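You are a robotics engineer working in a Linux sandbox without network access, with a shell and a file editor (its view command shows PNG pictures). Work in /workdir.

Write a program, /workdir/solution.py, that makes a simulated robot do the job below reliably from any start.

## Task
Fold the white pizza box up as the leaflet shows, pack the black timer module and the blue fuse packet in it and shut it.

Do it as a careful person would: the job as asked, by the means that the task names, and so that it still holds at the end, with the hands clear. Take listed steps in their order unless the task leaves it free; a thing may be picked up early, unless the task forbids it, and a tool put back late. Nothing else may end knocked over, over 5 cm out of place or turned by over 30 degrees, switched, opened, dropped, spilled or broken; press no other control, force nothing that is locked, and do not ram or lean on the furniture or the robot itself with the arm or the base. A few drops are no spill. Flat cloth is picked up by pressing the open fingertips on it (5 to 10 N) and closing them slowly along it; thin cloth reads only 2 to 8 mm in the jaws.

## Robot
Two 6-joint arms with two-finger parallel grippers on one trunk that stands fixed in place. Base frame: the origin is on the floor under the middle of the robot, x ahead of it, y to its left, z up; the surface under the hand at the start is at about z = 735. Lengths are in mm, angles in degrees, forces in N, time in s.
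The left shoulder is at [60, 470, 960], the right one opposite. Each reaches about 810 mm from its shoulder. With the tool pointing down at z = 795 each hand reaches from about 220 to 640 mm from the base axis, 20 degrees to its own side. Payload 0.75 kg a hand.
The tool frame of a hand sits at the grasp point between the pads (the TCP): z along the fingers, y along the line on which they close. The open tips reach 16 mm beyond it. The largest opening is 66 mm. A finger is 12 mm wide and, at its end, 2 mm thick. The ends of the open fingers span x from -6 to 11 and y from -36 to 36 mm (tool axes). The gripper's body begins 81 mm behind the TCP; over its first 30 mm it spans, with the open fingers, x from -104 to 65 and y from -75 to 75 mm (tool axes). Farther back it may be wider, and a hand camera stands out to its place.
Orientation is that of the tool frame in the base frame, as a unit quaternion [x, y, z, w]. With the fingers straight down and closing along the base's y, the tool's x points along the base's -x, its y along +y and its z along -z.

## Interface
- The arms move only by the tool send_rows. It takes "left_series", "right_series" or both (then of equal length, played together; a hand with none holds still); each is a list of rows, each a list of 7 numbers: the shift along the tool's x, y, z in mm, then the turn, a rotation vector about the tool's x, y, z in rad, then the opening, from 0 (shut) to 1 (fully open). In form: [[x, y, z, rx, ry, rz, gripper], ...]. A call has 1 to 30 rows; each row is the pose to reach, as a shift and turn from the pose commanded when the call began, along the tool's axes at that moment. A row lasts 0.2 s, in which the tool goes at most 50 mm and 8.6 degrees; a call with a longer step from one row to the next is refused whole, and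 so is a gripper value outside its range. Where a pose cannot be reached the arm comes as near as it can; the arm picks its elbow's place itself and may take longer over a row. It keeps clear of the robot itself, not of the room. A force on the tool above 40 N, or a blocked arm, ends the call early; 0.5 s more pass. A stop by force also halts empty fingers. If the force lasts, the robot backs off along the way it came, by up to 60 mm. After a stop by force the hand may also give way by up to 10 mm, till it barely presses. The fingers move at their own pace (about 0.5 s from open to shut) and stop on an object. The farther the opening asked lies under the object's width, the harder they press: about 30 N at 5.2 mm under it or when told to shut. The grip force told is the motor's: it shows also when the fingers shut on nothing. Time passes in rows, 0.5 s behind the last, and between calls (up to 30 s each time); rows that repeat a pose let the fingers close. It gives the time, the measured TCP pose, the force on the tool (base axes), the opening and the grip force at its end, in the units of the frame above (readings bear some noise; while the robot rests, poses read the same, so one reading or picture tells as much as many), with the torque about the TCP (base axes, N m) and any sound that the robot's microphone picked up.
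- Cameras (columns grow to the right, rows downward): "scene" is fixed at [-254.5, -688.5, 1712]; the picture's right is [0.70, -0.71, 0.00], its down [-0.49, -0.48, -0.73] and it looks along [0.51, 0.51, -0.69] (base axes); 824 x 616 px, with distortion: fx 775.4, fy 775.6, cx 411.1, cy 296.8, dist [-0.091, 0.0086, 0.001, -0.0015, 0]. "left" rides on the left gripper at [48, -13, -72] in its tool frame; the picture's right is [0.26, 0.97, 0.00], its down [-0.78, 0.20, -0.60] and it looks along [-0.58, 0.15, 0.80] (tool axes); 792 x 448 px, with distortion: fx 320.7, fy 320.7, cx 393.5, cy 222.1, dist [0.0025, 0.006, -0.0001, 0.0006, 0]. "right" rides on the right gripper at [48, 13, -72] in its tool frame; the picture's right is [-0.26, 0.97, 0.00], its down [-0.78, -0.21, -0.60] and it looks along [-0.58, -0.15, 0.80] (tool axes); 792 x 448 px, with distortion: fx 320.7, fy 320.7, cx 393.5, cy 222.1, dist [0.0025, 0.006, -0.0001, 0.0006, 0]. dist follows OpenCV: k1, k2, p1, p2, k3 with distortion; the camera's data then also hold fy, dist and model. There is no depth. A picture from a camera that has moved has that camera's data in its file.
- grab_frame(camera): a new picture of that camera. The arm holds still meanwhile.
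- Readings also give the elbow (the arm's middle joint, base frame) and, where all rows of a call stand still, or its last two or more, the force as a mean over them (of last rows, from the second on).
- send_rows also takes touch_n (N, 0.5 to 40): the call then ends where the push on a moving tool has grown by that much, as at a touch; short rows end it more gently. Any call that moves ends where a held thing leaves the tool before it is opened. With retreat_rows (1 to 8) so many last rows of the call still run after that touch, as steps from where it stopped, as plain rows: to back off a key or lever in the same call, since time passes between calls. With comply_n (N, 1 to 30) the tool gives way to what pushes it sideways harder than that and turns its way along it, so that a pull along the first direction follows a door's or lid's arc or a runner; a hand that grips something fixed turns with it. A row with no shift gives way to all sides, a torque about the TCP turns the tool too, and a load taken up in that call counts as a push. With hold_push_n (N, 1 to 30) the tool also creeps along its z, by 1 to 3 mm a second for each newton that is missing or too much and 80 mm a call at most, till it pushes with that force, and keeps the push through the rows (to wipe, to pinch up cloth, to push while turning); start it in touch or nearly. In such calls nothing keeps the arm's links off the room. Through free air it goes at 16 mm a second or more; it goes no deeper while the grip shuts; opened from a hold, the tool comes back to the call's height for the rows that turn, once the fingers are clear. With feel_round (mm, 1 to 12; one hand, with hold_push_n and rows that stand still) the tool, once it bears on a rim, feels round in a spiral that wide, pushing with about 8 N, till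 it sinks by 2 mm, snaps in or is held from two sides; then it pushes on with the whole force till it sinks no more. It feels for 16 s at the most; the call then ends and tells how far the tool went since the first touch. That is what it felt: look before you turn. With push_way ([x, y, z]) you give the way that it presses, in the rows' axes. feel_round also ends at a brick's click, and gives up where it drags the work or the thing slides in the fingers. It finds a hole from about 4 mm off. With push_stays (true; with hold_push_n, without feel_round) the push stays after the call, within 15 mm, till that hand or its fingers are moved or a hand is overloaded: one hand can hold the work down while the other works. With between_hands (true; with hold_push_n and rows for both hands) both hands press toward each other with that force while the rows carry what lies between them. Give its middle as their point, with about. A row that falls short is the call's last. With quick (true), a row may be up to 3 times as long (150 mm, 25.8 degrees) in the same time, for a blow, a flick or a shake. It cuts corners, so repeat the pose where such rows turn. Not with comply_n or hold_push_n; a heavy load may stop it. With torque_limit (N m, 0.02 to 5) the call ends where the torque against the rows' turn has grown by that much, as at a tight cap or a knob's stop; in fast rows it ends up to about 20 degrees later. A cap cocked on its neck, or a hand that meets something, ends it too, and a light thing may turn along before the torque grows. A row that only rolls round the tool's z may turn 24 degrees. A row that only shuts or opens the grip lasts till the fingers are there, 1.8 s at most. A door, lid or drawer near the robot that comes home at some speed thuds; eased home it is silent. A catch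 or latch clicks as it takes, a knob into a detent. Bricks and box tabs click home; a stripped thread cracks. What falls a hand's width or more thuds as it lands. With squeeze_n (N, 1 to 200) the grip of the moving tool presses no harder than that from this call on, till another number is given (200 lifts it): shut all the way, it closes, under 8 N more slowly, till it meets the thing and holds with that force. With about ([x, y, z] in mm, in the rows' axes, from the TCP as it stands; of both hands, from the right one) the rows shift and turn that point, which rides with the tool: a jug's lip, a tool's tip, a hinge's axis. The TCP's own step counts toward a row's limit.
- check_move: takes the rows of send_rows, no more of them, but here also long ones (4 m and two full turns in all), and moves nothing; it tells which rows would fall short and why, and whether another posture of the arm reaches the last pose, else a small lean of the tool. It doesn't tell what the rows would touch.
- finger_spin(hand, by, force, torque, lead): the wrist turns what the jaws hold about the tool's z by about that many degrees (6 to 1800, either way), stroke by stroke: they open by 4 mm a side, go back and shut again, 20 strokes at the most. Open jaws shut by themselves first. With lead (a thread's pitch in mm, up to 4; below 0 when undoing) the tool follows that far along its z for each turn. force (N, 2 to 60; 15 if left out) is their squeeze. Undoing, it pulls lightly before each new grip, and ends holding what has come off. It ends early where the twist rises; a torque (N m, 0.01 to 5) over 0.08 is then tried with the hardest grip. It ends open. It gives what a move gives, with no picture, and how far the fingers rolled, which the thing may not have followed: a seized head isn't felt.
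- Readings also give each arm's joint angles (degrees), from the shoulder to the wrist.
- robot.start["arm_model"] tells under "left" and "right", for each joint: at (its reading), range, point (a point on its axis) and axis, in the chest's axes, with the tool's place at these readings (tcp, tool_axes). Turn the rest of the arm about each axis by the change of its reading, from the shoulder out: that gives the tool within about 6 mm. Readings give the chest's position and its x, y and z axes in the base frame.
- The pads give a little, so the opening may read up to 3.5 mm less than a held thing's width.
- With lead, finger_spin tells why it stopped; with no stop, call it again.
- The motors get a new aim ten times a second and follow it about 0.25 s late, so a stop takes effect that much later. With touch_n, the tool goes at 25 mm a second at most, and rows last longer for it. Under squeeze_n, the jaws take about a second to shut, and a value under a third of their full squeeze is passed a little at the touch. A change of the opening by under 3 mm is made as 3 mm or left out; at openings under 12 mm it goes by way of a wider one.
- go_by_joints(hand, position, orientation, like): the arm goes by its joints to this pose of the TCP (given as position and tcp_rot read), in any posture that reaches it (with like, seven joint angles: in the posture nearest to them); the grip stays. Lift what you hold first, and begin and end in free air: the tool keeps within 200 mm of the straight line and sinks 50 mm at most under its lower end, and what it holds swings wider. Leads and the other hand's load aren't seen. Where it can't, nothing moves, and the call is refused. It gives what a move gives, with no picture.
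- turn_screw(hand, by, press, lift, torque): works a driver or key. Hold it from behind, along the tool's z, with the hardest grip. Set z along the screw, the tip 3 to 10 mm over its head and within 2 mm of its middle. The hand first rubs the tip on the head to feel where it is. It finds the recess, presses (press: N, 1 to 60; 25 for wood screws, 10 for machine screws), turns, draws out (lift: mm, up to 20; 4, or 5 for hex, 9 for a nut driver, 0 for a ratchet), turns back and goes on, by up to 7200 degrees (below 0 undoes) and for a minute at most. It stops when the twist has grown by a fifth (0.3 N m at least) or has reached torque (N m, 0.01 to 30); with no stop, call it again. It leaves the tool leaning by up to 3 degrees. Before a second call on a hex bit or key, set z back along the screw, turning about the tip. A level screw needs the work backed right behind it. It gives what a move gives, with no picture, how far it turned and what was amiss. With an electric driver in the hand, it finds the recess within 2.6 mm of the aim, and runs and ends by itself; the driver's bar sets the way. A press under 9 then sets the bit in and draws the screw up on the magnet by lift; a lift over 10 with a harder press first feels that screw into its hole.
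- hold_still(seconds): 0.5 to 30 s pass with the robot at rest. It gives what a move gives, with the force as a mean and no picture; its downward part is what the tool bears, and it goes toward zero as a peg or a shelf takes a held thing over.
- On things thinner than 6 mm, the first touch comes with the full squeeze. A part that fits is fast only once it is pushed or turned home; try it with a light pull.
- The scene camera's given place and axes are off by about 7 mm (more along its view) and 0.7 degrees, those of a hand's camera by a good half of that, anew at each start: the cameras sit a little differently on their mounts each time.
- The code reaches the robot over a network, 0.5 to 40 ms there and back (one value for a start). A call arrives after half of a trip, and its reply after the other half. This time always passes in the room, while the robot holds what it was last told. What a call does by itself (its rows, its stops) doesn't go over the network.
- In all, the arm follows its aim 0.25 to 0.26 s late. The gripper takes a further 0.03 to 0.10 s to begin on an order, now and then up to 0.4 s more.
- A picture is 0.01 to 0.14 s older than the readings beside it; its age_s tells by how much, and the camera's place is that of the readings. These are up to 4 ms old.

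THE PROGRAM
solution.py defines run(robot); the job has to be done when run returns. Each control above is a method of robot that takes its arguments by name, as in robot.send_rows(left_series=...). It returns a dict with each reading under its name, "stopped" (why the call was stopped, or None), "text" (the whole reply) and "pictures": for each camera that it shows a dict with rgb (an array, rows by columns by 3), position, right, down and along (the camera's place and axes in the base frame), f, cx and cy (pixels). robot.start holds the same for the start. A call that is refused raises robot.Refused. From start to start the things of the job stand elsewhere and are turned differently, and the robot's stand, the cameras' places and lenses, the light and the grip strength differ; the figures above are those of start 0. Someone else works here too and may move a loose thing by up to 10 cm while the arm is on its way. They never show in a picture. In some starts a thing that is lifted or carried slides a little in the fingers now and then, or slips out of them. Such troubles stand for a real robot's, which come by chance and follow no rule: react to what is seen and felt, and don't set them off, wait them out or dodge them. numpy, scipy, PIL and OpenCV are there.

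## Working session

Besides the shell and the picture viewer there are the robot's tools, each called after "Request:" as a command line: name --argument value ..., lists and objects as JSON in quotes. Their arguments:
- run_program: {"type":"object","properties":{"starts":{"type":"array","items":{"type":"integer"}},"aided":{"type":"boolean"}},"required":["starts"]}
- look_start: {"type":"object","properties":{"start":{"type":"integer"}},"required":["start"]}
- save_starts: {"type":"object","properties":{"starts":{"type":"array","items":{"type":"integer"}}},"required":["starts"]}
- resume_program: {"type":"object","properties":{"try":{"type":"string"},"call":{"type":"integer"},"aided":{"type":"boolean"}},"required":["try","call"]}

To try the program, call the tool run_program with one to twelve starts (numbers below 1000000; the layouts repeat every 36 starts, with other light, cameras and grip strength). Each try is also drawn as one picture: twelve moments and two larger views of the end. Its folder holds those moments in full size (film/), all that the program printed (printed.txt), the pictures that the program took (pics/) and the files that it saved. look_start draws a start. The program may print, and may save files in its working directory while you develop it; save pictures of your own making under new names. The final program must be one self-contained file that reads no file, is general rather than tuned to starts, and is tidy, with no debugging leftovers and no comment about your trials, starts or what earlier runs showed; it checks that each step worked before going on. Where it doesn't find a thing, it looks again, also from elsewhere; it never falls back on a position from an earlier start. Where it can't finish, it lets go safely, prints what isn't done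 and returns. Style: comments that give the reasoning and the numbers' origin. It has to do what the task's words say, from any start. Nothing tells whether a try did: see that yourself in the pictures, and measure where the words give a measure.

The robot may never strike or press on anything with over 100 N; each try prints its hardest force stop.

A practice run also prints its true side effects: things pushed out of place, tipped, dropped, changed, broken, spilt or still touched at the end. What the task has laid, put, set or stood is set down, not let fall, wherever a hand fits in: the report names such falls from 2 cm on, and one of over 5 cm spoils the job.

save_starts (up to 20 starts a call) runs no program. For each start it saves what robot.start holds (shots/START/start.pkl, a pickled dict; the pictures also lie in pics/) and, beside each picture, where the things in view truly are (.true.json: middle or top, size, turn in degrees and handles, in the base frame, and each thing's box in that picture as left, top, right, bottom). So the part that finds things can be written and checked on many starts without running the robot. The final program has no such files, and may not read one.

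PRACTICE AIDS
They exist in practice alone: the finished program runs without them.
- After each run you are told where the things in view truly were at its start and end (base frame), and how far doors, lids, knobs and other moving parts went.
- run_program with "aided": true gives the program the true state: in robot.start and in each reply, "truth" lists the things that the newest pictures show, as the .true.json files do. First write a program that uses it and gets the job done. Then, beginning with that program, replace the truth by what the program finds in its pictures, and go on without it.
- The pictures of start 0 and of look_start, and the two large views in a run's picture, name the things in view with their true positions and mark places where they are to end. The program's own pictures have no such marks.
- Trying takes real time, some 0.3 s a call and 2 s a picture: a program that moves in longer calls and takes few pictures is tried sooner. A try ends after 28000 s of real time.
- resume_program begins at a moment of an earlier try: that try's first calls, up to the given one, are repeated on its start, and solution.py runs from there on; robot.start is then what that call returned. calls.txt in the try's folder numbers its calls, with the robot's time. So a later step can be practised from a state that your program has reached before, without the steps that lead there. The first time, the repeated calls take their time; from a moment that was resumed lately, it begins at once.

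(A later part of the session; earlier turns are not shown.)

```bash
cd /workdir && cat src/e_room.py
```

```text
# ---------------------------------------------------------------- the table and what is on it
CELL = 4.
MAP_X, MAP_Y = np.arange(100, 900, CELL), np.arange(-560, 560, CELL)
MAP = np.stack(np.meshgrid(MAP_X, MAP_Y, indexing='ij'), -1)
TRUNK_X, TRUNK_Z = 180., 838.    # front and top of the robot's own trunk


def from_above(view, height, cells=MAP):
    """The colours that a view shows on a level plane, and where it shows that plane steeply enough."""
    points = np.insert(cells, 2, TABLE + height, axis=-1)
    pixels = view.project(points)
    colour = cv2.remap(cv2.GaussianBlur(view.rgb, (0, 0), 1), np.float32(pixels), None, cv2.INTER_LINEAR)
    inside = ((pixels > 0) & (pixels < view.rgb.shape[1::-1])).all(-1) & (unit(view.p - points)[..., 2] > .4)
    return colour, inside & ((points - view.p) @ view.R[:, 2] > 0), view.sees(pixels)


def footprint(box, shape=MAP.shape[:2], corner=MAP[0, 0]):
    """Map of the cells under a box."""
    cells = np.zeros(shape, np.uint8)
    for name, R, t in zip(NAMES, *box.frames()):
        outline = ((t + np.array(PANELS[name][3]) @ R[:, :2].T)[:, :2] - corner) / CELL
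        cv2.fillPoly(cells, [np.int32(outline[:, ::-1] * 16)], 1, shift=4)
    return cells


def grown(cells, by):
    return distance_transform_edt(cells == 0) * CELL <= by


def outline_matches(view, box):
    """Likely places of a box anywhere on the table, best first: white inside its outline, not around it."""
    colour, inside, clear = from_above(view, CARD)
    least = colour.min(2)
    white = np.float32(np.clip((least / np.percentile(least[inside], 97) - .76) * 8, -1, 1) * inside * clear)
    found = []
    for yaw in range(-180, 180, 4):
        shape = footprint(box.but(place=(0, 0, yaw)), (151, 151), -75 * CELL)
        ring = grown(shape, 28) & (shape == 0)
        score = cv2.filter2D(white, -1, np.float32(shape / shape.sum() - ring / ring.sum()), borderType=cv2.BORDER_CONSTANT)
        found.append((score.max(), *MAP.reshape(-1, 2)[score.argmax()], yaw))
    best = []
    for _, *place in sorted(found, reverse=True):
        if all(abs(wrap(place[2] - other.place[2])) > 40 for other in best):
            best.append(box.but(place=place))
    return best[:3]


class Room:
    """Where the table begins and what stands on it, from calibrated views of the flat blank."""

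    def __init__(self, views, box):
        blank = grown(footprint(box), 8)
        ring = grown(blank, 24) & ~blank
        seen, mat, wood, green = np.zeros((4, *blank.shape))
        for view in views:
            colour, inside, clear = from_above(view, 0)
            colour, clear = np.log(colour + 8), inside & clear
            if (ring & clear).sum() > 100:
                # Tints are taken against the mat beside the blank, which cancels the camera's colour cast.
                r, g, b = np.moveaxis(colour - np.median(colour[ring & clear], 0), -1, 0)
                seen += clear
                mat += clear & (np.abs(r - b) < .11) & (np.abs(2 * g - r - b) < .11) & (g < .3)
                wood += clear & (r - b > .35) & (r > g) & (r - b < .9)
                green += clear & (2 * g - r - b > .2) & (g > r)
        mat, wood, green = (votes > seen * .5 for votes in (mat, wood, green))
        mat = cv2.morphologyEx(np.uint8(mat), cv2.MORPH_OPEN, np.ones((3, 3), np.uint8)) > 0
        labels = cv2.connectedComponents(np.uint8(mat | blank))[1]
        mat &= labels == labels[blank][0]
        # The mat begins a centimetre behind the table's edge; the blank hides some of that line.
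        first = mat.argmax(0)
        usable = mat.any(0) & ~blank[first - 2, np.arange(len(first))] & (seen[first - 2, np.arange(len(first))] > 0)
        if usable.sum() < 20:
            raise Trouble('the edge of the table was not seen')
        self.line = least_squares(lambda c: np.polyval(c, MAP_Y[usable]) - MAP_X[first[usable]],
                                  [0, np.percentile(MAP_X[first[usable]], 30)], loss='cauchy', f_scale=3).x
        taken = ~(mat | wood | blank) & (seen > 0) & (self.on_table(MAP) > 20)
        taken = cv2.morphologyEx(np.uint8(taken), cv2.MORPH_OPEN, np.ones((5, 5), np.uint8)) > 0
        self.board = np.median(MAP[green & taken], 0) if (green & taken).sum() > 50 else None
        low = np.zeros_like(taken) if self.board is None else norm(MAP - self.board, axis=-1) < 190
        self.to_any, self.to_tall = (distance_transform_edt(~cells) * CELL for cells in (taken, taken & ~low))

    def on_table(self, points):
        """How far points lie behind the table's front edge."""
        return points[..., 0] - np.polyval(self.line, points[..., 1])

    def look_up(self, distances, points):
        cell = np.clip((points[..., :2] - MAP[0, 0]) / CELL + .5, 0, np.array(distances.shape) - 1).astype(int)
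        return distances[cell[..., 0], cell[..., 1]]

    def card_room(self, points):
        """How far points of the card keep from other things and from the robot."""
        return np.minimum(self.look_up(self.to_any, points), points[..., 0] - TRUNK_X).min(-1)

    def hand_room(self, centres, radii):
        """The same for the balls of a hand, which may pass over the board and its goods (26 mm high)."""
        low = np.maximum(self.look_up(self.to_any, centres), centres[..., 2] - TABLE - 26)
        return (np.minimum(np.minimum(low, self.look_up(self.to_tall, centres) + 15), trunk_room(centres)) - radii).min(-1)


def trunk_room(points):
    """Distance from the trunk, less the 14 mm that the robot's own check keeps from it."""
    return np.hypot(np.maximum(points[..., 0] - TRUNK_X, 0), np.maximum(points[..., 2] - TRUNK_Z, 0)) - 14


class Good:
    """A block to be packed. `stands_out` takes the logarithms of red, green and blue and is high on it."""
    NEARBY = np.stack(np.meshgrid(*[np.arange(-180., 181)] * 2, indexing='ij'), -1)

    def __init__(self, name, size, squeeze, stands_out):
        self.name, self.size, self.squeeze, self.stands_out = name, np.array(size, float), squeeze, stands_out
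        self.foot = self.yaw = None

    def corners(self):
        return self.foot + np.array(list(product((-.5, .5), (-.5, .5), (0,)))) * self.size @ Rz(self.yaw).T

    def find(self, view, near, box):
        """Seen from above at half its height, the block is its rectangle drawn out along the line of sight.
        Whichever threshold gives a patch of just that size has found it."""
        middle, found = np.append(near[:2], TABLE + 14), []
        colour, inside, _ = from_above(view, 14, near[:2] + self.NEARBY)
        colour = np.moveaxis(np.log(colour + 8), -1, 0)
        measure = np.where(inside, self.stands_out(*colour), -6)
        for level in np.arange(np.median(measure), measure.max(), .06):
            for ring in cv2.findContours(np.uint8(measure > level), cv2.RETR_EXTERNAL, cv2.CHAIN_APPROX_NONE)[0]:
                if .4 < cv2.contourArea(ring) / self.size[:2].prod() < 2:
                    centre, sides, yaw = cv2.minAreaRect(ring[..., ::-1].copy())
                    centre, yaw = middle + [*np.subtract(centre, 180), 0], yaw + 90 * (sides[1] > sides[0])
                    sight = (centre - view.p) @ Rz(yaw)
                    slant = np.abs(sight[:2] / sight[2]) * self.size[2]
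                    solid = cv2.contourArea(cv2.convexHull(ring)) / (np.prod(sides) - slant.prod())
                    found.append((norm(sorted(sides)[::-1] - self.size[:2] - slant) + 40 * abs(1 - solid), centre, yaw))
        misfit, centre, yaw = min(found, key=lambda patch: patch[0], default=(99, 0, 0))
        print('    find', self.name, round(misfit, 1), centre, round(yaw))
        if misfit > 10:
            return False
        # It stands on the board if there is green around it, else on the box's floor or on the table.
        red, green, blue = colour[:, inside & (np.abs(norm(near[:2] + self.NEARBY - centre[:2], axis=-1) - 42) < 4)]
        in_box = (np.abs(box.local(centre)[:2]) < [90, 60]).all()
        floor = TABLE + (CARD if in_box else 9. * (np.mean(2 * green - red - blue > .14) > .3))
        centre = view.p + (centre - view.p) * (floor + self.size[2] / 2 - view.p[2]) / (centre - view.p)[2]
        self.foot, self.yaw = np.append(centre[:2], floor), yaw
        return True


def goods():
    """The timer's dark rim runs all round its label. The fuse packet is a light carton, to be held softly."""
    return [Good('timer module', (66, 40, 17), 10, lambda r, g, b: -np.maximum(g, b)),
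            Good('fuse packet', (50, 34, 16), 6, lambda r, g, b: b - (r + g) / 2)]


# ---------------------------------------------------------------- looking
def outward(arm, point):
    return unit((point - SHOULDER[arm.hand]) * [1, 1, 0])


def parked(arm):
    return Pose(np.array([300, -370 * SIGN[arm.hand], TABLE + 250]), frame(-Z, Y), TIP, OPEN)


def viewing(arm, target, R, distance):
    """The pose that shows a target in the strip of the picture that the fingers leave free."""
    place, axes = MOUNT[arm.hand]
    return Pose(target - distance * R @ axes @ unit(np.array([0, -.4, 1])), R, place, OPEN)


def reachable(arm, pose, margin=5):
    balls = pose.balls()
    return (joint_room(arm.hand, pose.p[None], pose.R[None]) > margin
            and (np.minimum(trunk_room(balls) + 10, balls[:, 2] - TABLE - 50) - balls[:, 3]).min() > 30)


def posts(arm):
    """Poses high over the arm's own half of the table from which to look at the box."""
    s = -SIGN[arm.hand]
    for x, y, h, tilt, roll in product((240, 300, 360, 420), (130, 200, 280), (210, 270, 330), (0, 15, 30), range(-80, 81, 20)):
        point = np.array([x, s * y, TABLE + h])
        out = outward(arm, point)
        pose = Pose(point, leaning(out, tilt, np.cross(Z, out)) @ Rz(roll), TIP, OPEN)
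        if reachable(arm, pose) and (pose.balls() @ [0, s, 0, -1]).min() > 35:
            yield pose


class Eyes:
    """Keeps track of the box."""
    # Errors to expect in Arm.cal, from the robot's description.
    CAL_SPREAD = np.repeat([2.5, 4, .4, 5, .6], [6, 3, 3, 3, 2])

    def __init__(self, bot):
        self.bot, self.box, self.room, self.alarmed = bot, Box(), None, False
        self.posts = {arm: list(posts(arm)) for arm in bot.arms}

    def view(self, camera):
        picture = self.bot.call('grab_frame', camera=camera)['pictures'][camera]
        return View(picture) if camera == 'scene' else View(picture, *getattr(self.bot, camera).camera())

    def aside(self, *arms):
        self.bot.travel({arm: parked(arm) for arm in arms}, 200)

    def lookouts(self, box, changed=(), rank=0):
        """The two lookouts, one for each hand, that show a box best, above all the creases that have changed."""
        points, weight = box.points()[::3], 1 + 3 * CARRIES[[NAMES.index(name) for name in changed]].any(0)[POINT_PANEL[::3]]
        shown = []
        for arm in self.bot.arms:
            place, axes = MOUNT[arm.hand]
            rays = points - np.array([pose.p + pose.R @ place for pose in self.posts[arm]])[:, None]
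            x, y, depth = np.moveaxis(rays @ np.array([pose.R @ axes for pose in self.posts[arm]]), -1, 0)
            # The open fingers leave a strip along the top of the picture and a band down its middle.
            free = (np.abs(x) < 1.1 * depth) & (np.abs(y) < .64 * depth) & ((y < -.27 * depth) | (np.abs(x) < .28 * depth))
            shown.append(free * np.minimum(-unit(rays)[..., 2], .85) ** 2 / np.maximum(depth, 300))
        firsts = np.argsort(-shown[0] @ weight)[rank * 25:][:25]
        worth = np.array([np.sqrt(shown[0][i] + shown[1]) @ weight for i in firsts])
        i, j = np.unravel_index(np.argsort(-worth, axis=None)[rank * 200], worth.shape)
        return {arm: self.posts[arm][k] for arm, k in zip(self.bot.arms, (firsts[i], j))}

    def calibration_poses(self, arm, count):
        """Views of the blank that differ from each other as much as the joints allow."""
        poses = []
        for v, tilt, side, roll, distance in product((-20, 110), (0, 20, 42), (-60, 0, 60), range(-150, 151, 30), (220, 330)):
            target = self.box.at(0, v)
            out = outward(arm, target)
            pose = viewing(arm, target, leaning(Rz(side) @ out, tilt, np.cross(Z, out)) @ Rz(roll), distance)
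            # The hand stays on the robot's side of the blank's far edge, where nothing can stand.
            if reachable(arm, pose, 10) and pose.balls()[:, 0].max() < self.box.at(0, 50)[0] + 90 and pose.point[2] > target[2] + distance * .7:
                poses.append(pose)
        q = np.array([arm.joints_for(pose) for pose in poses]) * [3, 2, 2, 1, 1.5, .6]
        chosen = [int(norm(q - q.mean(0), axis=1).argmin())]
        while len(chosen) < count:
            chosen.append(int(cdist(q, q[chosen]).min(1).argmax()))
        return [poses[i] for i in sorted(chosen, key=lambda i: q[i, 5])]

    def shot(self, arm, doubt, boxes):
        """Take a picture and measure where its camera is, relative to the blank. None if nothing fits."""
        view = self.view(arm.hand)
        p, R = view.p, view.R
        for box in boxes(view):
            for tip in (0 * X, 4 * X, -4 * X, 4 * Y, -4 * Y):
                view.p, view.R = box.at(0, 50) + rmat(tip) @ (p - box.at(0, 50)), rmat(tip) @ R
                information = locate_camera(view, box, doubt)
                confirmed, expected = (n.sum() for n in agreement([view], box))
                if confirmed > max(50, .85 * expected):
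                    # The arm itself repeats to about 0.3 mm and 0.1 degrees, however sharp the picture is.
                    doubts = np.linalg.inv(information) * .25 + np.diag(np.repeat([.3, .1], 3) ** 2)
                    self.box = box
                    return dict(arm=arm, q=arm.q, view=view, p=box.local(view.p), R=box.R.T @ view.R,
                                weight=np.linalg.cholesky(np.linalg.inv(doubts)).T)

    def fit_arms(self, shots):
        """Find the arms' errors and the blank's place that explain the shots. Returns each shot's misfit."""
        arms = [arm for arm in self.bot.arms if any(shot['arm'] is arm for shot in shots)]

        def misfits(x):
            box, cals, out = Box(x[:3]), dict(zip(arms, x[3:].reshape(-1, 17))), []
            for shot in shots:
                p, R = shot['arm'].camera(shot['q'], cals[shot['arm']])
                out += [*shot['weight'] @ [*(p - box.at(*shot['p'])), *rvec(R @ shot['R'].T @ box.R.T)]]
            return np.concatenate([out, (x[:3] - self.box.place) / [25, 25, 3], *(c / self.CAL_SPREAD for c in cals.values())])
        fit = least_squares(misfits, np.concatenate([self.box.place, *(arm.cal for arm in arms)]), method='lm')
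        self.box = Box(fit.x[:3])
        for arm, cal in zip(arms, fit.x[3:].reshape(-1, 17)):
            arm.cal = cal
            arm.goal = Pose(arm.point(), arm.tool()[1], TIP, arm.goal.width)
        return norm(fit.fun[:6 * len(shots)].reshape(-1, 6), axis=1)

    def calibrate(self):
        """Find the flat blank, calibrate both arms on it and map the table."""
        left, right = self.bot.arms
        for attempt in range(3):
            self.aside(left, right)
            guesses, shots = outline_matches(self.view('scene'), Box()), []
            self.box = guesses[0] if attempt != 1 else Box((420, 40, 0))
            for arm in (left, right):
                own = []
                for pose in [self.lookouts(self.box)[arm], *self.calibration_poses(arm, 9)]:
                    self.bot.travel({arm: pose}, 90)
                    shot = self.shot(arm, 70 if len(own) < 2 else 30,
                                     lambda view: [self.box] + ([] if shots + own else guesses + outline_matches(view, Box())))
                    if shot:
                        own.append(shot)
                        self.fit_arms(own)
                self.aside(arm)
                shots += own
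            # Shots that disagree mean that the blank was moved meanwhile.
            misfit = self.fit_arms(shots) if shots else []
            print('misfit', np.round(misfit, 1), self.box.place)
            if all(sum(shot['arm'] is arm and m < 8 for shot, m in zip(shots, misfit)) >= 7 for arm in (left, right)):
                for shot in shots:
                    shot['view'].p, shot['view'].R = self.box.at(*shot['p']), self.box.R @ shot['R']
                self.room = Room([shot['view'] for shot in shots], self.box)
                return
        raise Trouble('the blank was not found')

    def lies_well(self):
        return lying_room(self.room, self.box, self.box.place[None])[0] > 4

    def headroom(self, result=()):
        """A height at which the fingertips pass over the box."""
        return max(*(box.points()[:, 2].max() - TABLE + 35 for box in (self.box, self.box.but(result))), 70)

    def glance(self, arm, loose=(), strict=False):
        """Check and sharpen the box's place with the camera of a hand that is already near it."""
        views = [self.view(arm.hand)]
        box = refine(views, self.box, dict.fromkeys(loose, 4), (5, 3, 2), (2, 2, 1))
        confirmed, expected = (n.sum() for n in agreement(views, box))
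        if confirmed > .6 * expected:
            self.box = box
        if strict:
            # A second alarm in a row is ignored: the look from above has then found the box in place.
            self.alarmed = not self.alarmed and expected > 15 and confirmed < .45 * expected
            if self.alarmed:
                raise Trouble('the box is no longer where it was')

    def look(self, result=()):
        """Find the box again from above, after a step that should have brought its creases to `result`."""
        for rank in range(3):
            self.bot.travel(self.lookouts(self.box.but(result), dict(result), rank), self.headroom(result))
            box = track([self.view(arm.hand) for arm in self.bot.arms], self.box, dict(result))
            if box:
                self.box = box
                return
        raise Trouble('the box was not found again')

    def search(self, good, targets):
        """Look for one of the goods with the right hand's camera, from above each target in turn."""
        arm, card = self.bot.right, self.box.standing()[None]
        for target in (np.array([*xy[:2], TABLE]) for xy in targets):
            out = outward(arm, target)
            poses = (viewing(arm, target, leaning(out, tilt, np.cross(Z, out)) @ Rz(roll), distance)
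                     for tilt, distance, roll in product((10, 25, 40), (260, 330), (0, 45, -45, 90, -90)))
            pose = next((x for x in poses if reachable(arm, x) and gaps(x.balls()[None], card)[0, 0] > 15), None)
            if pose:
                self.bot.travel({arm: pose}, self.headroom())
                if good.find(self.view('right'), target, self.box):
                    return
        raise Trouble(f'the {good.name} was not found')
```

```bash
cd /workdir && cat src/f_plan.py src/j_job.py src/z_debug.py exp.py
```

```text
# ---------------------------------------------------------------- choosing a way and a place
class Strokes:
    """The ways in which one hand could do its part: for each a cost and a few poses of the stroke.

    `card` are balls that the hand has to keep clear of. A hand that `presses` needs the table under
    its tip and keeps its fingers clear too.
    """

    def __init__(self, costs, stroke, card, presses=False):
        self.ways, self.cost, self.presses = list(costs), np.array(list(costs.values()), float), presses
        self.poses = [stroke(*way) for way in self.ways]
        self.p, self.R, self.point, self.balls = (
            np.array([[part(pose) for pose in poses] for poses in self.poses])
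            for part in (lambda x: x.p, lambda x: x.R, lambda x: x.point, Pose.balls))
        body = self.balls[:, :, :len(BODY)]
        near = (self.balls if presses else body).reshape(len(self.ways), -1, 4)
        # The balls are about 5 mm fuller than the hand and the card together.
        self.clear = 5 + np.minimum((body[..., 2] - body[..., 3]).min((1, 2)) - TABLE + 5, gaps(near, card[None])[:, 0])

    def gaps_to(self, other, stages=slice(None)):
        """Room between the two hands for each pair of ways. A hand with one pose stands still.
        Less than 8 mm is heavily marked down."""
        mine, last = self.balls.shape[1], other.balls.shape[1] - 1
        least = np.min([gaps(self.balls[:, k], other.balls[:, min(k, last)]) for k in range(mine)[stages]], 0)
        return np.minimum(least + 2, 5 * (least - 8))

    def rate(self, room, hand, places):
        """For each place of the box and each way: the room that it has, and how far its wrist keeps to its side."""
        turn, origin = Rz(places[:, 2]), places * [1, 1, 0]
        p, point = (origin[:, None, None] + np.einsum('nij,wkj->nwki', turn, x) for x in (self.p, self.point))
        R = turn[:, None, None] @ self.R
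        score = np.minimum(joint_room(hand, p, R), self.clear)
        if self.presses:
            score = np.minimum(score, room.on_table(point).min(-1) + 15)
        n, w = np.nonzero(score > -30)
        balls = self.balls.reshape(len(self.ways), -1, 4)[w]
        centres = origin[n, None] + balls[..., :3] @ turn[n].transpose(0, 2, 1)
        score[n, w] = np.minimum(score[n, w], room.hand_room(centres, balls[..., 3]) + 8)
        return score, ((p - HAND * R[..., 2])[..., 1] * -SIGN[hand]).min(-1)


class Team:
    """The strokes of the working hand, and those of the other hand for each thing that it has to do."""

    def __init__(self, work, *helps, hands=('left', 'right')):
        self.work, self.helps, self.hands = work, helps, hands
        self.gaps = [work.gaps_to(strokes) for strokes in helps]

    def rate(self, room, places):
        """For each place: the best score, and the hand, the way and the helping ways that give it."""
        rows, options = np.arange(len(places)), []
        for index, hand in enumerate(self.hands):
            (score, side), picks = self.work.rate(room, hand, places), []
            for strokes, gap in zip(self.helps, self.gaps):
                own, own_side = strokes.rate(room, 'left' if hand == 'right' else 'right', places)
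                # With the wrists 50 mm apart sideways the forearms cannot cross.
                pair = np.minimum(np.minimum(own[:, None], gap), side[..., None] + own_side[:, None] - 50) - strokes.cost
                picks.append(pair.argmax(2))
                score = np.minimum(score, pair.max(2))
            score = score - self.work.cost
            way = score.argmax(1)
            options.append(np.column_stack([score[rows, way], 0 * rows + index, way, *(pick[rows, way] for pick in picks)]))
        best = np.array(options)[np.array(options)[..., 0].argmax(0), rows]
        return best[:, 0], best[:, 1:].astype(int)

    def scores(self, room, places):
        return np.concatenate([self.rate(room, places[i:i + 100])[0] for i in range(0, len(places), 100)])

    def choose(self, room, place):
        """Score, working hand, its way and the helping ways at one place."""
        (score,), ((hand, way, *picks),) = self.rate(room, np.array([place], float))
        return score, self.hands[hand], self.work.ways[way], [s.ways[i] for s, i in zip(self.helps, picks)]


def fingertip(point, direction, tilt, roll):
    """The shut fingers on a point, leaning toward a compass direction."""
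    way = Rz(direction) @ X
    R = leaning(way, tilt, np.cross(Z, way)) @ Rz(roll)
    return Pose(point, R, low_corner(R))


def fingertip_ways(spots, directions=range(0, 360, 30), tilts=(15, 27, 40), rolls=(0, 90, -90)):
    """A lean of 27 degrees presses best; the first spots are the better ones."""
    return {(spot, direction, tilt, roll): i / 2 + abs(tilt - 27) / 8 for i, spot in enumerate(spots)
            for direction, tilt, roll in product(directions, tilts, rolls)}


GRID = np.stack(np.meshgrid(np.arange(300, 581, 20.), np.arange(-160, 201, 20.), np.arange(-180, 180, 10.), indexing='ij'), -1)
PLACES = GRID.reshape(-1, 3)
SLIDE_MM = np.array([1, 1, 2.5])    # how far the ends of the box go per mm and per degree


def difference(a, b):
    return np.concatenate([(a - b)[..., :2], wrap(a - b)[..., 2:]], -1)


def lying_room(room, box, places):
    """How well the box would lie at these places: clear of other things and well on the table."""
    here = box.but(place=(0, 0, 0))
    points = np.vstack([here.at(0, 0), here.at(0, 110), here.points()[::2]])
    points = (places * [1, 1, 0])[:, None] + points @ Rz(places[:, 2]).transpose(0, 2, 1)
    return np.minimum(room.card_room(points), (room.on_table(points[:, :2]) - [45, 0]).min(-1))


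def routes(room, box):
    """Length of the shortest slide from where the box lies to each place of the grid, and each one's forerunner."""
    tight = np.maximum(18 - lying_room(room, box, PLACES), 0)
    index, edges = np.arange(len(PLACES)).reshape(GRID.shape[:3]), []
    for step in product((-1, 0, 1), repeat=3):
        a, b = index.ravel(), np.roll(index, step, (0, 1, 2)).ravel()
        length = norm(difference(PLACES[a], PLACES[b]) * SLIDE_MM, axis=1)
        # Tight places are not ruled out but dear, since the box may start in one.
        edges.append(np.column_stack([a, b, length * (1 + (tight[a] + tight[b]) ** 2 / 100)])[(0 < length) & (length < 40)])
    a, b, cost = np.vstack(edges).T
    start = norm(difference(PLACES, box.place) * SLIDE_MM, axis=1).argmin()
    length, before = dijkstra(coo_matrix((cost, (a.astype(int), b.astype(int)))), indices=start, return_predecessors=True)
    return np.where(tight > 0, np.inf, length), before


def has_handle(box):
    return max(box.angle['side-'], box.angle['side+']) > 65


def best_place(room, box, coming):
    """The place of the grid that serves the longest run of the coming steps and is not far to slide to,
    and its score for the first of them. A score of 0 will do; 8 allows for a slide that ends a little off.

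    Without a wall to take it by the blank slips under the fingers, so then a slide costs three times as much.
    """
    length = routes(room, box)[0]
    alive = np.flatnonzero(length < max(600, length.min() + 300))
    first = np.full(len(PLACES), -np.inf)
    first[alive] = coming[0].team(box).scores(room, PLACES[alive])
    goals = alive = np.flatnonzero(first >= min(8 if has_handle(box) else 5, first.max() - 3))
    worth = 10 * first - length * (1 if has_handle(box) else 3)
    for done, step in zip(coming, coming[1:]):
        box = box.but(done.result)
        if len(alive) and not step.done(box):
            score = step.team(box).scores(room, PLACES[alive])
            alive, score = alive[score > 3], score[score > 3]
            worth[alive] += 4 * score + (70 if has_handle(box) else 200)    # for a slide saved
    goal = goals[worth[goals].argmax()]
    return goal, first[goal]


# ---------------------------------------------------------------- the job
def leaflet(box):
    """The stages of the job in the leaflet's order. Within a stage the first step that is missing comes next."""
    near, far = '-+' if cosd(box.place[2]) > 0 else '+-'
    s = {'-': -1, '+': 1}
    return [
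        [Lift('side' + near, 'side' + far), Lift('side' + far, 'side' + near),
         *(Fold('side' + tag, [(-u * s[tag], v) for v in (0, 35, -35) for u in (15, 35)], 148, 78, 86.) for tag in (near, far))],
        [Ear('front', far), Ear('front', near)],
        [Ear('back', near), Ear('back', far)],
        [Tip('front', (0, -88)), Roll()],
        # The flap is left springy, at about 55 degrees: its push on the front wall is what keeps the lid shut.
        [Tip('flap', (0, 238)), Fold('flap', [(0, 140), (0, 125), (-40, 130), (40, 130)], 97, 42, 54.)],
        [Lift('wing' + near, 'wing' + far), Lift('wing' + far, 'wing' + near),
         *(Fold('wing' + tag, [(-u * s[tag], v) for u, v in ((20, 140), (10, 160), (-10, 130), (45, 135))], 158, 88, 95.)
           for tag in (far, near))],
        # What is already folded is checked once more, since it cannot be mended with the lid up.
        [Roll(), Ear('back', near), Ear('back', far), Raise()],
        [Pack(good, u) for good, u in zip(goods(), (-36, 38))],
        [Shut()]]


class Job:
    def __init__(self, robot):
        self.bot = Bot(robot)
        self.eyes = Eyes(self.bot)

    def attempt(self, action, *changes):
        """Do something, get the hands out of it if it goes wrong, and look at what came of it."""
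        try:
            action()
        except Trouble as trouble:
            print('Trying again:', trouble)
            self.let_go()
        self.eyes.look(*changes)

    def let_go(self):
        for _ in range(2):
            try:
                paths = [Path(arm).by(0, 4, width=min(arm.width + 14, OPEN)) for arm in self.bot.arms]
                return self.bot.play([path.by(-path.end.R[:, 2] * 30).by(Z * 50) for path in paths], squeeze_n=200)
            except Trouble:
                pass

    def move_box(self, coming):
        """Bring the box to a place that suits the coming steps, in as few strokes as the arms allow."""
        eyes = self.eyes
        goal, promised = best_place(eyes.room, eyes.box, coming)
        print('goal', PLACES[goal], round(promised))
        for _ in range(8):
            off = norm(difference(PLACES[goal], eyes.box.place) * SLIDE_MM)
            if off < 8 or off < 35 and coming[0].plan(eyes)[0] > min(promised - 3, 6) and eyes.lies_well():
                return
            before, route = routes(eyes.room, eyes.box)[1], [goal]
            while before[route[-1]] >= 0:
                route.append(before[route[-1]])
            kind, moves = Draw if has_handle(eyes.box) else Slide, []
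            for target in dict.fromkeys(route[int(part * (len(route) - 1))] for part in (0, .3, .5, .7, .85)):
                moves.append(kind(eyes.room, eyes.box, difference(PLACES[target], eyes.box.place)))
                if moves[-1].score > 4:
                    break
            move = max(moves, key=lambda m: m.score)
            if move.score < -10:
                return
            print('slide', move.move, round(move.score), move.ways, move.hand)
            self.attempt(lambda: move.perform(eyes))

    def finish(self, stage, later):
        eyes, placed = self.eyes, False
        while missing := [step for step in stage if not step.done(eyes.box)]:
            step = missing[0]
            score, *plan = step.plan(eyes)
            if not placed and (score < 3 or not eyes.lies_well()):
                self.move_box(missing + later)
                placed = True
                continue
            step.tries, placed = step.tries + 1, False
            if step.tries > 5:
                raise Trouble(f'this step did not work: {step}')
            print('STEP', step, round(score), plan)
            if score > -15:
                self.attempt(lambda: step.perform(eyes, *plan), step.result)

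    def work(self, stages):
        for i, stage in enumerate(stages):
            self.finish(stage, sum(stages[i + 1:], []))


def run(robot):
    job = Job(robot)
    try:
        job.eyes.calibrate()
        job.eyes.look()
        job.work(leaflet(job.eyes.box))
    except Trouble as trouble:
        print('The job is not done:', trouble)

# ---------------- practice-only helpers
import builtins,traceback,pickle
np.set_printoptions(precision=1,suppress=True,linewidth=200)
_LOG=[];_REC=[];_N=[0];TRUTH={}
def print(*a): _LOG.append(' '.join(str(x) for x in a))
class _Spy:
    def __init__(s,r): s._r=r;s.start=r.start;s.Refused=r.Refused;_tr(r.start)
    def __getattr__(s,k):
        f=getattr(s._r,k)
        def g(**kw):
            _N[0]+=1
            r=f(**kw);_tr(r)
            if r.get('stopped'): print('  [stopped]',_N[0],r['stopped'][:140])
            for a,b in r.items():
                if 'reach' in a or 'sound' in a or not a.startswith(('left','right','time','chest','taken','stop','text','pictures','truth','hardest','the ')): print('  [key]',_N[0],a[:12],str(b)[:130])
            for l in r['text'].split('\n'):
                if not l.startswith(('left','right','time','chest','taken','stop','hardest','heard')): print('  [txt]',_N[0],l[:140])
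            _REC.append((k,kw,{a:b for a,b in r.items() if a not in('pictures','text')}))
            return r
        return g
def _tr(r):
    for e in r.get('truth') or []: TRUTH[e['name'].replace('white pizza box ','')]=dict(e,n=_N[0])
TN={'white pizza box':('base',0,0),'front wall':('front',0,-83.2),'wall top':('top',0,-108.2),'inner wall':('inner',0,-132.5),'back wall':('back',0,83.3),'lid':('lid',0,161.3),'lid flap':('flap',0,234.9)}
for w,s,t in(('left',-1,'-'),('right',1,'+')):
    TN.update({w+' side':('side'+t,s*113.2,0),w+' front ear':('front ear'+t,s*113,-85.3),w+' back ear':('back ear'+t,s*113,82.6),w+' lid wing':('wing'+t,s*102.7,164)})
def true_box():
    last=max(e['n'] for e in TRUTH.values());b=TRUTH['white pizza box']
    box=Box((*b['centre'][:2],b['yaw']),{TN[n][0]:e['now'] for n,e in TRUTH.items() if n in TN and 'now' in e})
    use=[n for n,e in TRUTH.items() if n in TN and e['n']>=last-1]
    def res(x):
        R,t=box.but(place=x).frames();return np.concatenate([(t[NAMES.index(TN[n][0])]+R[NAMES.index(TN[n][0])]@[*TN[n][1:],0]-TRUTH[n]['centre'])[:2] for n in use]+[(x-box.place)*.05])
    return box.but(place=least_squares(res,box.place,loss='soft_l1').x)
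def short(n): return (''.join(w[0] for w in n.split()) if ' ' in n else n[:2])+(n[-1] if n[-1] in '+-' else '')
def angles(b=None):
    b=b or true_box();return f'#{_N[0]} '+' '.join(f"{short(n)}={a:.0f}" for n,a in b.angle.items() if abs(a)>=1.5)+f" |{b.place}"

import time,base64,zlib
STATE=dict(marks={},gauge=None);RESUME=None;OVERRIDE=False;_T0=time.time()
def mine():
    t=true_box();a,b=STATE['gauge'];return t.but(place=[*(b.origin+b.R@a.R.T@(t.origin-a.origin))[:2],wrap(t.place[2]+b.place[2]-a.place[2])])
def off(box,t):
    last=max(e['n'] for e in TRUTH.values());fresh={TN[n][0] for n,e in TRUTH.items() if n in TN and e['n']>=last-1}
    d=difference(box.place,t.place);da={n:box.angle[n]-t.angle[n] for n in NAMES if n in fresh}
    return d,da,f'off {d} '+' '.join(f'{short(n)}{a:+.0f}' for n,a in da.items() if abs(a)>2.5)
_track=track
def track(views,box,result,*a):
    n=_N[0]-len(views);STATE['marks'][n]=(box.place,box.angle,dict(result),STATE.get('stage',0));t0=time.process_time()
    b=_track(views,box,result,*a)
    if not TRUTH: print('  look',n,angles(b) if b else None);return b
    t=mine();STATE.setdefault('truth',{})[n]=(t.place,t.angle)
    if b:
        d,da,text=off(b,t);c,e=agreement(views,b);bad=norm(d*SLIDE_MM)>6 or max(abs(a) for n,a in da.items() if n not in('top','inner'))>7
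        print('  look',n,angles(t).split(' ',1)[1],text,f'{c.sum():.0f}/{e.sum()} {time.process_time()-t0:.1f}s','BAD'*int(bad))
    else: print('  look',n,angles(t),'LOST')
    return t if OVERRIDE and (not b or bad) else b
_glance=Eyes.glance
def glance(self,arm,*a,**k):
    before=self.box;view=self.view;vs=[]
    self.view=lambda c:(vs.append(view(c)),vs[0])[1]
    try: _glance(self,arm,*a,**k)
    finally:
        del self.view;c,e=agreement(vs,self.box);STATE.setdefault('glances',{})[_N[0]]=(before.place,before.angle,a)
        print('    glance',_N[0],arm.hand,f'{c.sum():.0f}/{e.sum()}',difference(self.box.place,before.place),off(self.box,mine())[2] if TRUTH else '')
Eyes.glance=glance
def main(robot):
    if RESUME: _N[0]=RESUME[0]
    J=Job(robot);E=J.eyes;first=0
    if RESUME:
        STATE.update(pickle.loads(zlib.decompress(base64.b64decode(RESUME[1]))));E.room=Room.__new__(Room);E.room.__dict__.update(STATE['room'])
        if STATE.get('g'): STATE['gauge']=[Box(p) for p in STATE['g']]
        for a,c in zip(J.bot.arms,STATE['cal']): a.cal=c;a.forget()
        J.bot.restate();place,angle,result,first=STATE['marks'][RESUME[0]];E.box=Box(place,angle);STATE['stage']=first
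    else:
        E.calibrate();STATE.update(cal=[a.cal for a in J.bot.arms],room=E.room.__dict__,place=E.box.place);result={}
        if TRUTH: STATE['gauge']=true_box(),E.box;STATE['g']=[b.place for b in STATE['gauge']]
    E.look(result);stages=leaflet(Box(STATE['place']))
    for i in range(first,min(len(stages),LAST+1)):
        STATE['stage']=i;J.finish(stages[i],sum(stages[i+1:],[]));print(f"-- stage {i} done, robot {J.bot.reply['time_s']:.0f} s, real {time.time()-_T0:.0f} s")
    J.bot.hold(5);E.look()
LAST=99
class Enough(Exception): pass
def fine(cls,rows=3,stop=True):
    old=cls.run;eng=cls.engage
    def engage(self,*a): eng(self,*a);Bot.ROWS=rows
    def run(self):
        try: old(self)
        except Trouble as t:
            print('trouble',t)
            if not stop: raise
        finally: Bot.ROWS=30
        if stop: raise Enough
    cls.run=run;cls.engage=engage
def run(robot):
    try: main(_Spy(robot))
    except Exception: print(traceback.format_exc()[-900:]);builtins.print(traceback.format_exc()[-200:])
    open('log.txt','w').write('\n'.join(_LOG).replace('np.float64','')+'\n');pickle.dump(_REC,open('rec.pkl','wb'));STATE['gauge']=None;pickle.dump(STATE,open('state.pkl','wb'))
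LAST=99
```

```bash
cd /workdir && sed -n 1,330p src/g_steps.py
```

```text
# ---------------------------------------------------------------- the steps
# A crease that was folded to some angle and held there for about 10 s springs back to
# 0.68 times that angle less 12 degrees. All folds overshoot by that rule.
SKEWS = {(sign, skew): abs(skew) / 5 for sign in (1, -1) for skew in (0, -15, 15, -30, 30)}
PINCHES = {(s, sign, lean): abs(lean) / 6 for s, sign, lean in product((1, -1), (1, -1), (0, 15, -15, 30, -30))}
NOTHING = np.zeros((0, 4))
RAISED = 7.    # degrees at which a fingertip fits under a panel's free edge


def scoop(edge, d, slope, tilt, sign, skew, under):
    """The outer finger of the open hand on the lower corner of a free edge that points along d,
    its tip `under` mm past that corner but 2 mm off the table."""
    down = -d * sind(tilt + 5) - Z * cosd(tilt + 5)
    corner = edge - (Z * cosd(slope) - d * sind(slope)) * CARD / 2
    depth = np.clip((corner[2] - TABLE - 2 - abs(skew) / 12) / -down[2], 0, under)
    return Pose(corner + down * depth, leaning(-d, tilt, sign * d) @ Ry(skew), finger(sign), OPEN)


def wall_pinch(box, v, s, sign, lean):
    """The shut fingers 19 mm down a side wall, leaning along it."""
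    point, R = box.on('side+' if s > 0 else 'side-', 115 * s, v)
    n = R[:, 2]
    return Pose(point, frame(n * n[2] - Z, n * sign) @ Ry(lean * sign))


class Step:
    """One hand works on the card while the other holds the box down with a fingertip.

    A step tells whether it is `done`, which creases it changes and to what (`result`), the `ways`
    to do it, the working hand's `pose` at each stage, and the `spots` on which to hold.
    """
    push, ways, name, tried, tries = 14., SKEWS, '', (), 0

    def __str__(self):
        return f'{type(self).__name__.lower()} {self.name}'.strip()

    def bent(self, box, a):
        return box.but({self.name: a})

    def moving_card(self, box):
        return np.vstack([self.bent(box, a).standing() for a in self.stages(box)])

    def work(self, box):
        return Strokes(self.ways, lambda *way: [self.pose(box, a, *way) for a in self.stages(box)], box.standing())

    def holds(self, box):
        return Strokes(fingertip_ways(self.spots), lambda spot, *way: [fingertip(box.at(*spot, CARD), *way)],
                       self.moving_card(box), presses=True)

    def team(self, box):
        box = box.but(place=(0, 0, 0))
        return Team(self.work(box), self.holds(box))

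    def plan(self, eyes):
        """Score, hand, way and helping ways where the box lies now. Ways that were tried before count for less."""
        team = self.team(eyes.box)
        for strokes in (team.work, *team.helps):
            strokes.cost += [2 * self.tried.count(way) for way in strokes.ways]
        return team.choose(eyes.room, eyes.box.place)

    def perform(self, eyes, hand, way, helps):
        self.eyes, self.bot, self.way, self.helps = eyes, eyes.bot, way, helps
        self.tried += (way, *helps)
        self.arm = getattr(self.bot, hand)
        self.helper = self.bot.other(self.arm)
        self.run()

    @property
    def box(self):
        return self.eyes.box

    def at(self, a, **details):
        return self.pose(self.box, a, *self.way, **details)

    def hold_pose(self):
        spot, *way = self.helps[0]
        return self.box.placed(fingertip(Box().at(*spot, CARD), *way))

    def engage(self, hover):
        """Bring both hands over the box, make sure that it is still there, and hold it down."""
        self.bot.travel({self.arm: hover, self.helper: self.hold_pose().slack(Z * 22)}, self.eyes.headroom())
        self.eyes.glance(self.helper, strict=True)
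        hold = self.hold_pose()
        Path(self.helper).to(hold.slack(Z * 6), 2).to(hold.but(load=-Z * self.push), 4).play()
        self.eyes.glance(self.arm, self.loose())

    def loose(self):
        """The creases that holding the box down may change."""
        return ()

    def line_up(self, pose, rows=None):
        Path(self.arm).to(pose, rows).play()
        self.arm.settle()

    def leave(self, path):
        """Play the working hand's way out; the other lets go at its end."""
        path.play(Path(self.helper).wait(len(path) - 2).relax().by(Z * 60))


class Lift(Step):
    """Give a side its first bend: hold it flat and lift the blank by the opposite edge.

    A flat edge leaves no gap for a finger, so that one is lifted by friction, pushing 7 N against it.
    """
    top = 48.

    def __init__(self, name, far):
        self.name, self.far, self.result = name, far, {name: 14.}
        _, (u, v), (s, _), _ = PANELS[name]
        self.spots = [(u + 19 * s, v + shift) for shift in (0, -12, 12)]

    def done(self, box):
        return box.angle[self.name] >= RAISED

    def stages(self, box):
        return 0, self.top / 2, self.top

    def work(self, box):
        flat = bool(box.angle[self.far] < RAISED)
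        self.ways = {(flat, sign, skew): cost for (sign, skew), cost in SKEWS.items() if not (flat and skew)}
        return super().work(box)

    def moving_card(self, box):
        hinge, d, _ = box.crease(self.name)
        card = hinge + (box.but({self.name: 0}).points() - hinge) @ rmat(np.cross(Z, d) * self.top).T
        return np.insert(card[card[:, 2] > TABLE + 8], 3, 3., axis=1)

    def pose(self, box, a, flat, sign, skew):
        hinge, (far_hinge, d, depth) = box.crease(self.name)[0], box.crease(self.far)
        # The lifted side gives way by about a fifth of the angle.
        r, slope = d * cosd(a) + Z * sind(a), 1.2 * a + box.angle[self.far]
        edge = hinge + r * norm(far_hinge - hinge) + (d * cosd(slope) + Z * sind(slope)) * depth
        if flat:
            return scoop(edge, d, slope, 8 + .3 * a, sign, 0, 0).but(load=.3 * Z - 7 * r)
        return scoop(edge, d, slope, 26, sign, skew, 12 + a / 6)

    def loose(self):
        return self.name, self.far

    def run(self):
        arm, flat, d = self.arm, self.way[0], self.box.crease(self.far)[1]
        self.engage(self.at(0).slack(d * (6 if flat else 18) + Z * 40))
        start = self.at(0)
        self.line_up(start.slack(d * 5 + Z * 10 if flat else d * 16 + Z))
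        if flat:
            Path(arm).to(start.but(d * 4, load=-1.5 * Z), 3).wait(1).to(start.but(load=start.load - Z), 4).play()
            for a in (.2, .6, 1.2):    # it slips unless the fingertip leaves the table slowly
                Path(arm).through([self.at(a)]).play()
        path = Path(arm) if flat else Path(arm).to(start, 3)
        path.through(map(self.at, (2, 3, 4.5, 6, 8, *steps(8, self.top, 2.5)))).play()
        path = Path(arm).through(self.at(a).but(load=self.at(a).load * np.interp(a, [15, 30], [0, .5]))
                                 for a in steps(self.top, 13, 5))
        self.leave(path.by(d * 22).by(Z * 30).wait(1))


class Fold(Step):
    """Get a finger under a raised panel and fold it over to `top`, from where it springs back."""

    def __init__(self, name, spots, top, least, rest):
        self.name, self.spots, self.top, self.least, self.result = name, spots, top, least, {name: rest}

    def done(self, box):
        return box.angle[self.name] >= self.least

    def stages(self, box):
        return box.angle[self.name], 60, 90, self.top

    def pose(self, box, a, sign, skew):
        hinge, d, depth = box.crease(self.name)
        r, n = d * cosd(a) + Z * sind(a), Z * cosd(a) - d * sind(a)
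        pose = scoop(hinge + r * depth, d, a, np.interp(a, [20, 90, 172], [26, 6, 28]), sign, skew, 11)
        # Past upright the fingertip itself bears on the panel's outer face.
        point = hinge + r * (depth - 11) - n * CARD / 2 if a > 85 else pose.point
        return pose.but(point=point, load=n * np.interp(a - box.angle[self.name], [0, 20, 160], [0, 2, 4]))

    def loose(self):
        return [NAMES[i] for i in family(NAMES.index(self.name))[:-1]]

    def run(self):
        d = self.box.crease(self.name)[1]
        self.engage(self.at(self.box.angle[self.name]).slack(d * 20 + Z * 30))
        start = self.box.angle[self.name]
        self.line_up(self.at(start).slack(d * 16 + Z))
        Path(self.arm).to(self.at(start), 3).through(map(self.at, steps(start, self.top, 7))).play()
        self.bot.hold(10)
        self.leave(Path(self.arm).through(self.at(a).slack() for a in steps(self.top, .6 * self.top - 8, 10)).by(Z * 55))


class Ear(Step):
    """Pinch an ear from above and roll the wrist. Pushed from outside, it would only tilt its side wall."""
    push = 9.
    ways = {(sign, lean, direction): lean / 4 for sign in (1, -1) for lean in (0, 15, 28)
            for direction in range(0, 360 if lean else 1, 45)}

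    def __init__(self, end, tag):
        self.end, self.name, self.side, self.s = end, f'{end} ear{tag}', 'side' + tag, int(tag + '1')
        # A front ear must stay short of square, or the inner wall lands on it. A back ear that stays
        # short hangs over the back wall and locks it.
        self.e, self.top, self.least = (-1, 146., 80) if end == 'front' else (1, 153., 85)
        self.result = {self.name: self.least + 6.}

    def done(self, box):
        return box.angle[self.name] >= self.least or box.angle[self.end] > 30

    def holds(self, box):
        far = (130, 180) if self.end == 'front' else (-100, -135) if box.angle['front'] < 30 else (-15, 175)
        self.spots = [(u, v) for v in far for u in (0, -50 * self.s)]
        return super().holds(box)

    def stages(self, box):
        return np.linspace(box.angle[self.name], self.top, 6)

    def pose(self, box, a, sign, lean, direction, width=0., wall=76.):
        """The side wall leans out to `wall` meanwhile, which lifts the ear's corner off the floor."""
        side = np.interp(a - box.angle[self.name], [0, 40], [box.angle[self.side], wall if box.angle['front'] < 30 else 89])
        point, R = box.but({self.name: a, self.side: side}).on(self.name, 115 * self.s, 93 * self.e)
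        z, n = box.R @ Rz(direction) @ X * np.tan(np.radians(lean)) - self.s * R[:, 0], R[:, 2]
        return Pose(point, frame(z - n * (n @ z), n * sign), TIP, width)

    def run(self):
        self.engage(self.at(self.box.angle[self.name], width=26).slack(Z * 35))
        start = self.box.angle[self.name]
        self.line_up(self.at(start, width=26), 4)
        Path(self.arm).through([self.at(start)]).wait(2).play(squeeze_n=200)
        Path(self.arm).through(map(self.at, steps(start, self.top, 7))).play()
        self.bot.hold(8)
        path = Path(self.arm).through(self.at(a, wall=wall) for a, wall in np.linspace((self.top, 76), (.58 * self.top, 84), 9))
        path.to(self.at(.58 * self.top, wall=92), 2).wait(2).to(self.at(.58 * self.top, wall=86), 1)
        self.leave(path.by(0, 3, width=20).by(Z * 55))


class Tip(Step):
    """Give a panel its first bend: hold it flat and tip the box up by one of its side walls."""
    top, ways = 42., PINCHES

    def __init__(self, name, spot):
        self.name, self.spots, self.result = name, [spot], {name: 16.}

    def done(self, box):
        return box.angle[self.name] >= RAISED + 2

    def stages(self, box):
        return 0, self.top / 2, self.top

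    def turn(self, box, a):
        hinge, d, _ = box.crease(self.name)
        return hinge, rmat(np.cross(Z, d) * a)

    def moving_card(self, box):
        (hinge, T), card = self.turn(box, self.top), box.but({self.name: 0}).standing()
        return np.vstack([card, np.insert(hinge + (card[:, :3] - hinge) @ T.T, 3, 3., axis=1)])

    def pose(self, box, a, *way, width=0.):
        pinch, (hinge, T) = wall_pinch(box, 25, *way), self.turn(box, a)
        return Pose(hinge + T @ (pinch.point - hinge), T @ pinch.R, TIP, width)

    def loose(self):
        return [NAMES[i] for i in family(NAMES.index(self.name))[:-1]]

    def run(self):
        arm, back = self.arm, -self.at(0).R[:, 2]
        self.engage(self.at(0, width=30).slack(back * 35))
        self.line_up(self.at(0, width=30), 4)
        Path(arm).through([self.at(0)]).wait(2).play(squeeze_n=6)
        Path(arm).through(self.at(a).but(load=2 * Z) for a in steps(0, self.top, 4)).play()
        self.bot.hold(3)
        Path(arm).through(map(self.at, steps(self.top, .45 * self.top, 5))).play()
        Path(self.helper).relax().by(Z * 60).play()    # held any longer, the panel would be bent flat again
        Path(arm).through(map(self.at, steps(.45 * self.top, 0, 5))).by(0, 3, width=28).by(back * 45).play(squeeze_n=200)


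class Roll(Step):
    """Raise the front wall, curl the inner wall over the ears and push its tabs into the slots.

    The inner finger leads the inner wall; the outer one comes to back the front wall. The stage
    `a` is the sum of the three creases' angles.
    """
    push, name, result = 16., 'front', ROLLED
    spots = [(u, v) for v in (30, 38) for u in (0, 20, -20)]
    ways = {(u, *way): cost for u in (20, -20) for way, cost in SKEWS.items()}

    def done(self, box):
        return self.start(box) > 240 and box.angle['front'] > 83

    def start(self, box):
        return sum(box.angle[name] for name in self.result)

    def stages(self, box):
        return [max(a, self.start(box)) for a in (0, 60, 90, 120, 160, 190, 210, 230, 270)]

    def bent(self, box, a):
        """The wall's top has to stay short of level, or the tabs would land on the floor before the slots."""
        front = min(box.angle['front'] + a - self.start(box), 90)
        top = min(box.angle['top'] + (a - front - box.angle['top'] - box.angle['inner']) / 2, 58)
        return box.but({'front': front, 'top': top, 'inner': a - front - top})

    def pose(self, box, a, u, sign, skew):
        V, start, bent = box.V, self.start(box), self.bent(box, a)
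        point, R = bent.on('inner', u, -141.3, -1)
        if a < 76:
            point = bent.on('inner', u, -152.3, -1)[0] + 11 * (V * sind(14) - Z * cosd(14))
        tilt = np.interp(a, [90, 180, 200, 225, 250], [35, 20, 8, -2, -3])
        width = np.interp(a, [45, 90, 150, 180], [14, 66, 66, 46]) if a < 190 else (box.local(point)[1] + 64) / cosd(tilt)
        load = R[:, 2] * min(np.interp(a, [85, 100], [2.5, 6]), (a - start) / 10) + (V + Z / 2) * np.interp(a, [190, 250], [0, 6])
        return Pose(point, leaning(V, tilt, sign * V) @ Ry(skew), finger(sign, width + 3 * (a < 150)), width, load)

    def ridge(self, box, u, tilt, sign, skew):
        """The shut fingers on an end of the wall's top, leaning in along it."""
        way = -np.sign(u) * box.U
        return Pose(box.at(u, -55.5, 49), leaning(way, tilt, sign * way) @ Ry(skew))

    def team(self, box):
        box = box.but(place=(0, 0, 0))
        ways = {(u, tilt, sign, skew): abs(tilt - 25) / 5 + abs(skew) / 5
                for u, tilt, sign, skew in product((-72, 72), (25, 35), (1, -1), (0, 10, -10))}
        team = Team(self.work(box), self.holds(box), Strokes(ways, lambda *way: [self.ridge(box, *way)], box.standing()))
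        team.gaps[1] = team.work.gaps_to(team.helps[1], slice(-1, None))    # it comes only at the end
        return team

    def loose(self):
        return tuple(self.result)

    def run(self):
        arm, helper, V = self.arm, self.helper, self.box.V
        self.engage(self.at(self.start(self.box)).slack(Z * 30 - V * 20))
        start = self.start(self.box)
        self.line_up(self.at(start).slack(Z * 12 * (start > 90) - V * 16))
        Path(arm).to(self.at(start), 3).through(map(self.at, steps(start, 270, 6))).play()
```

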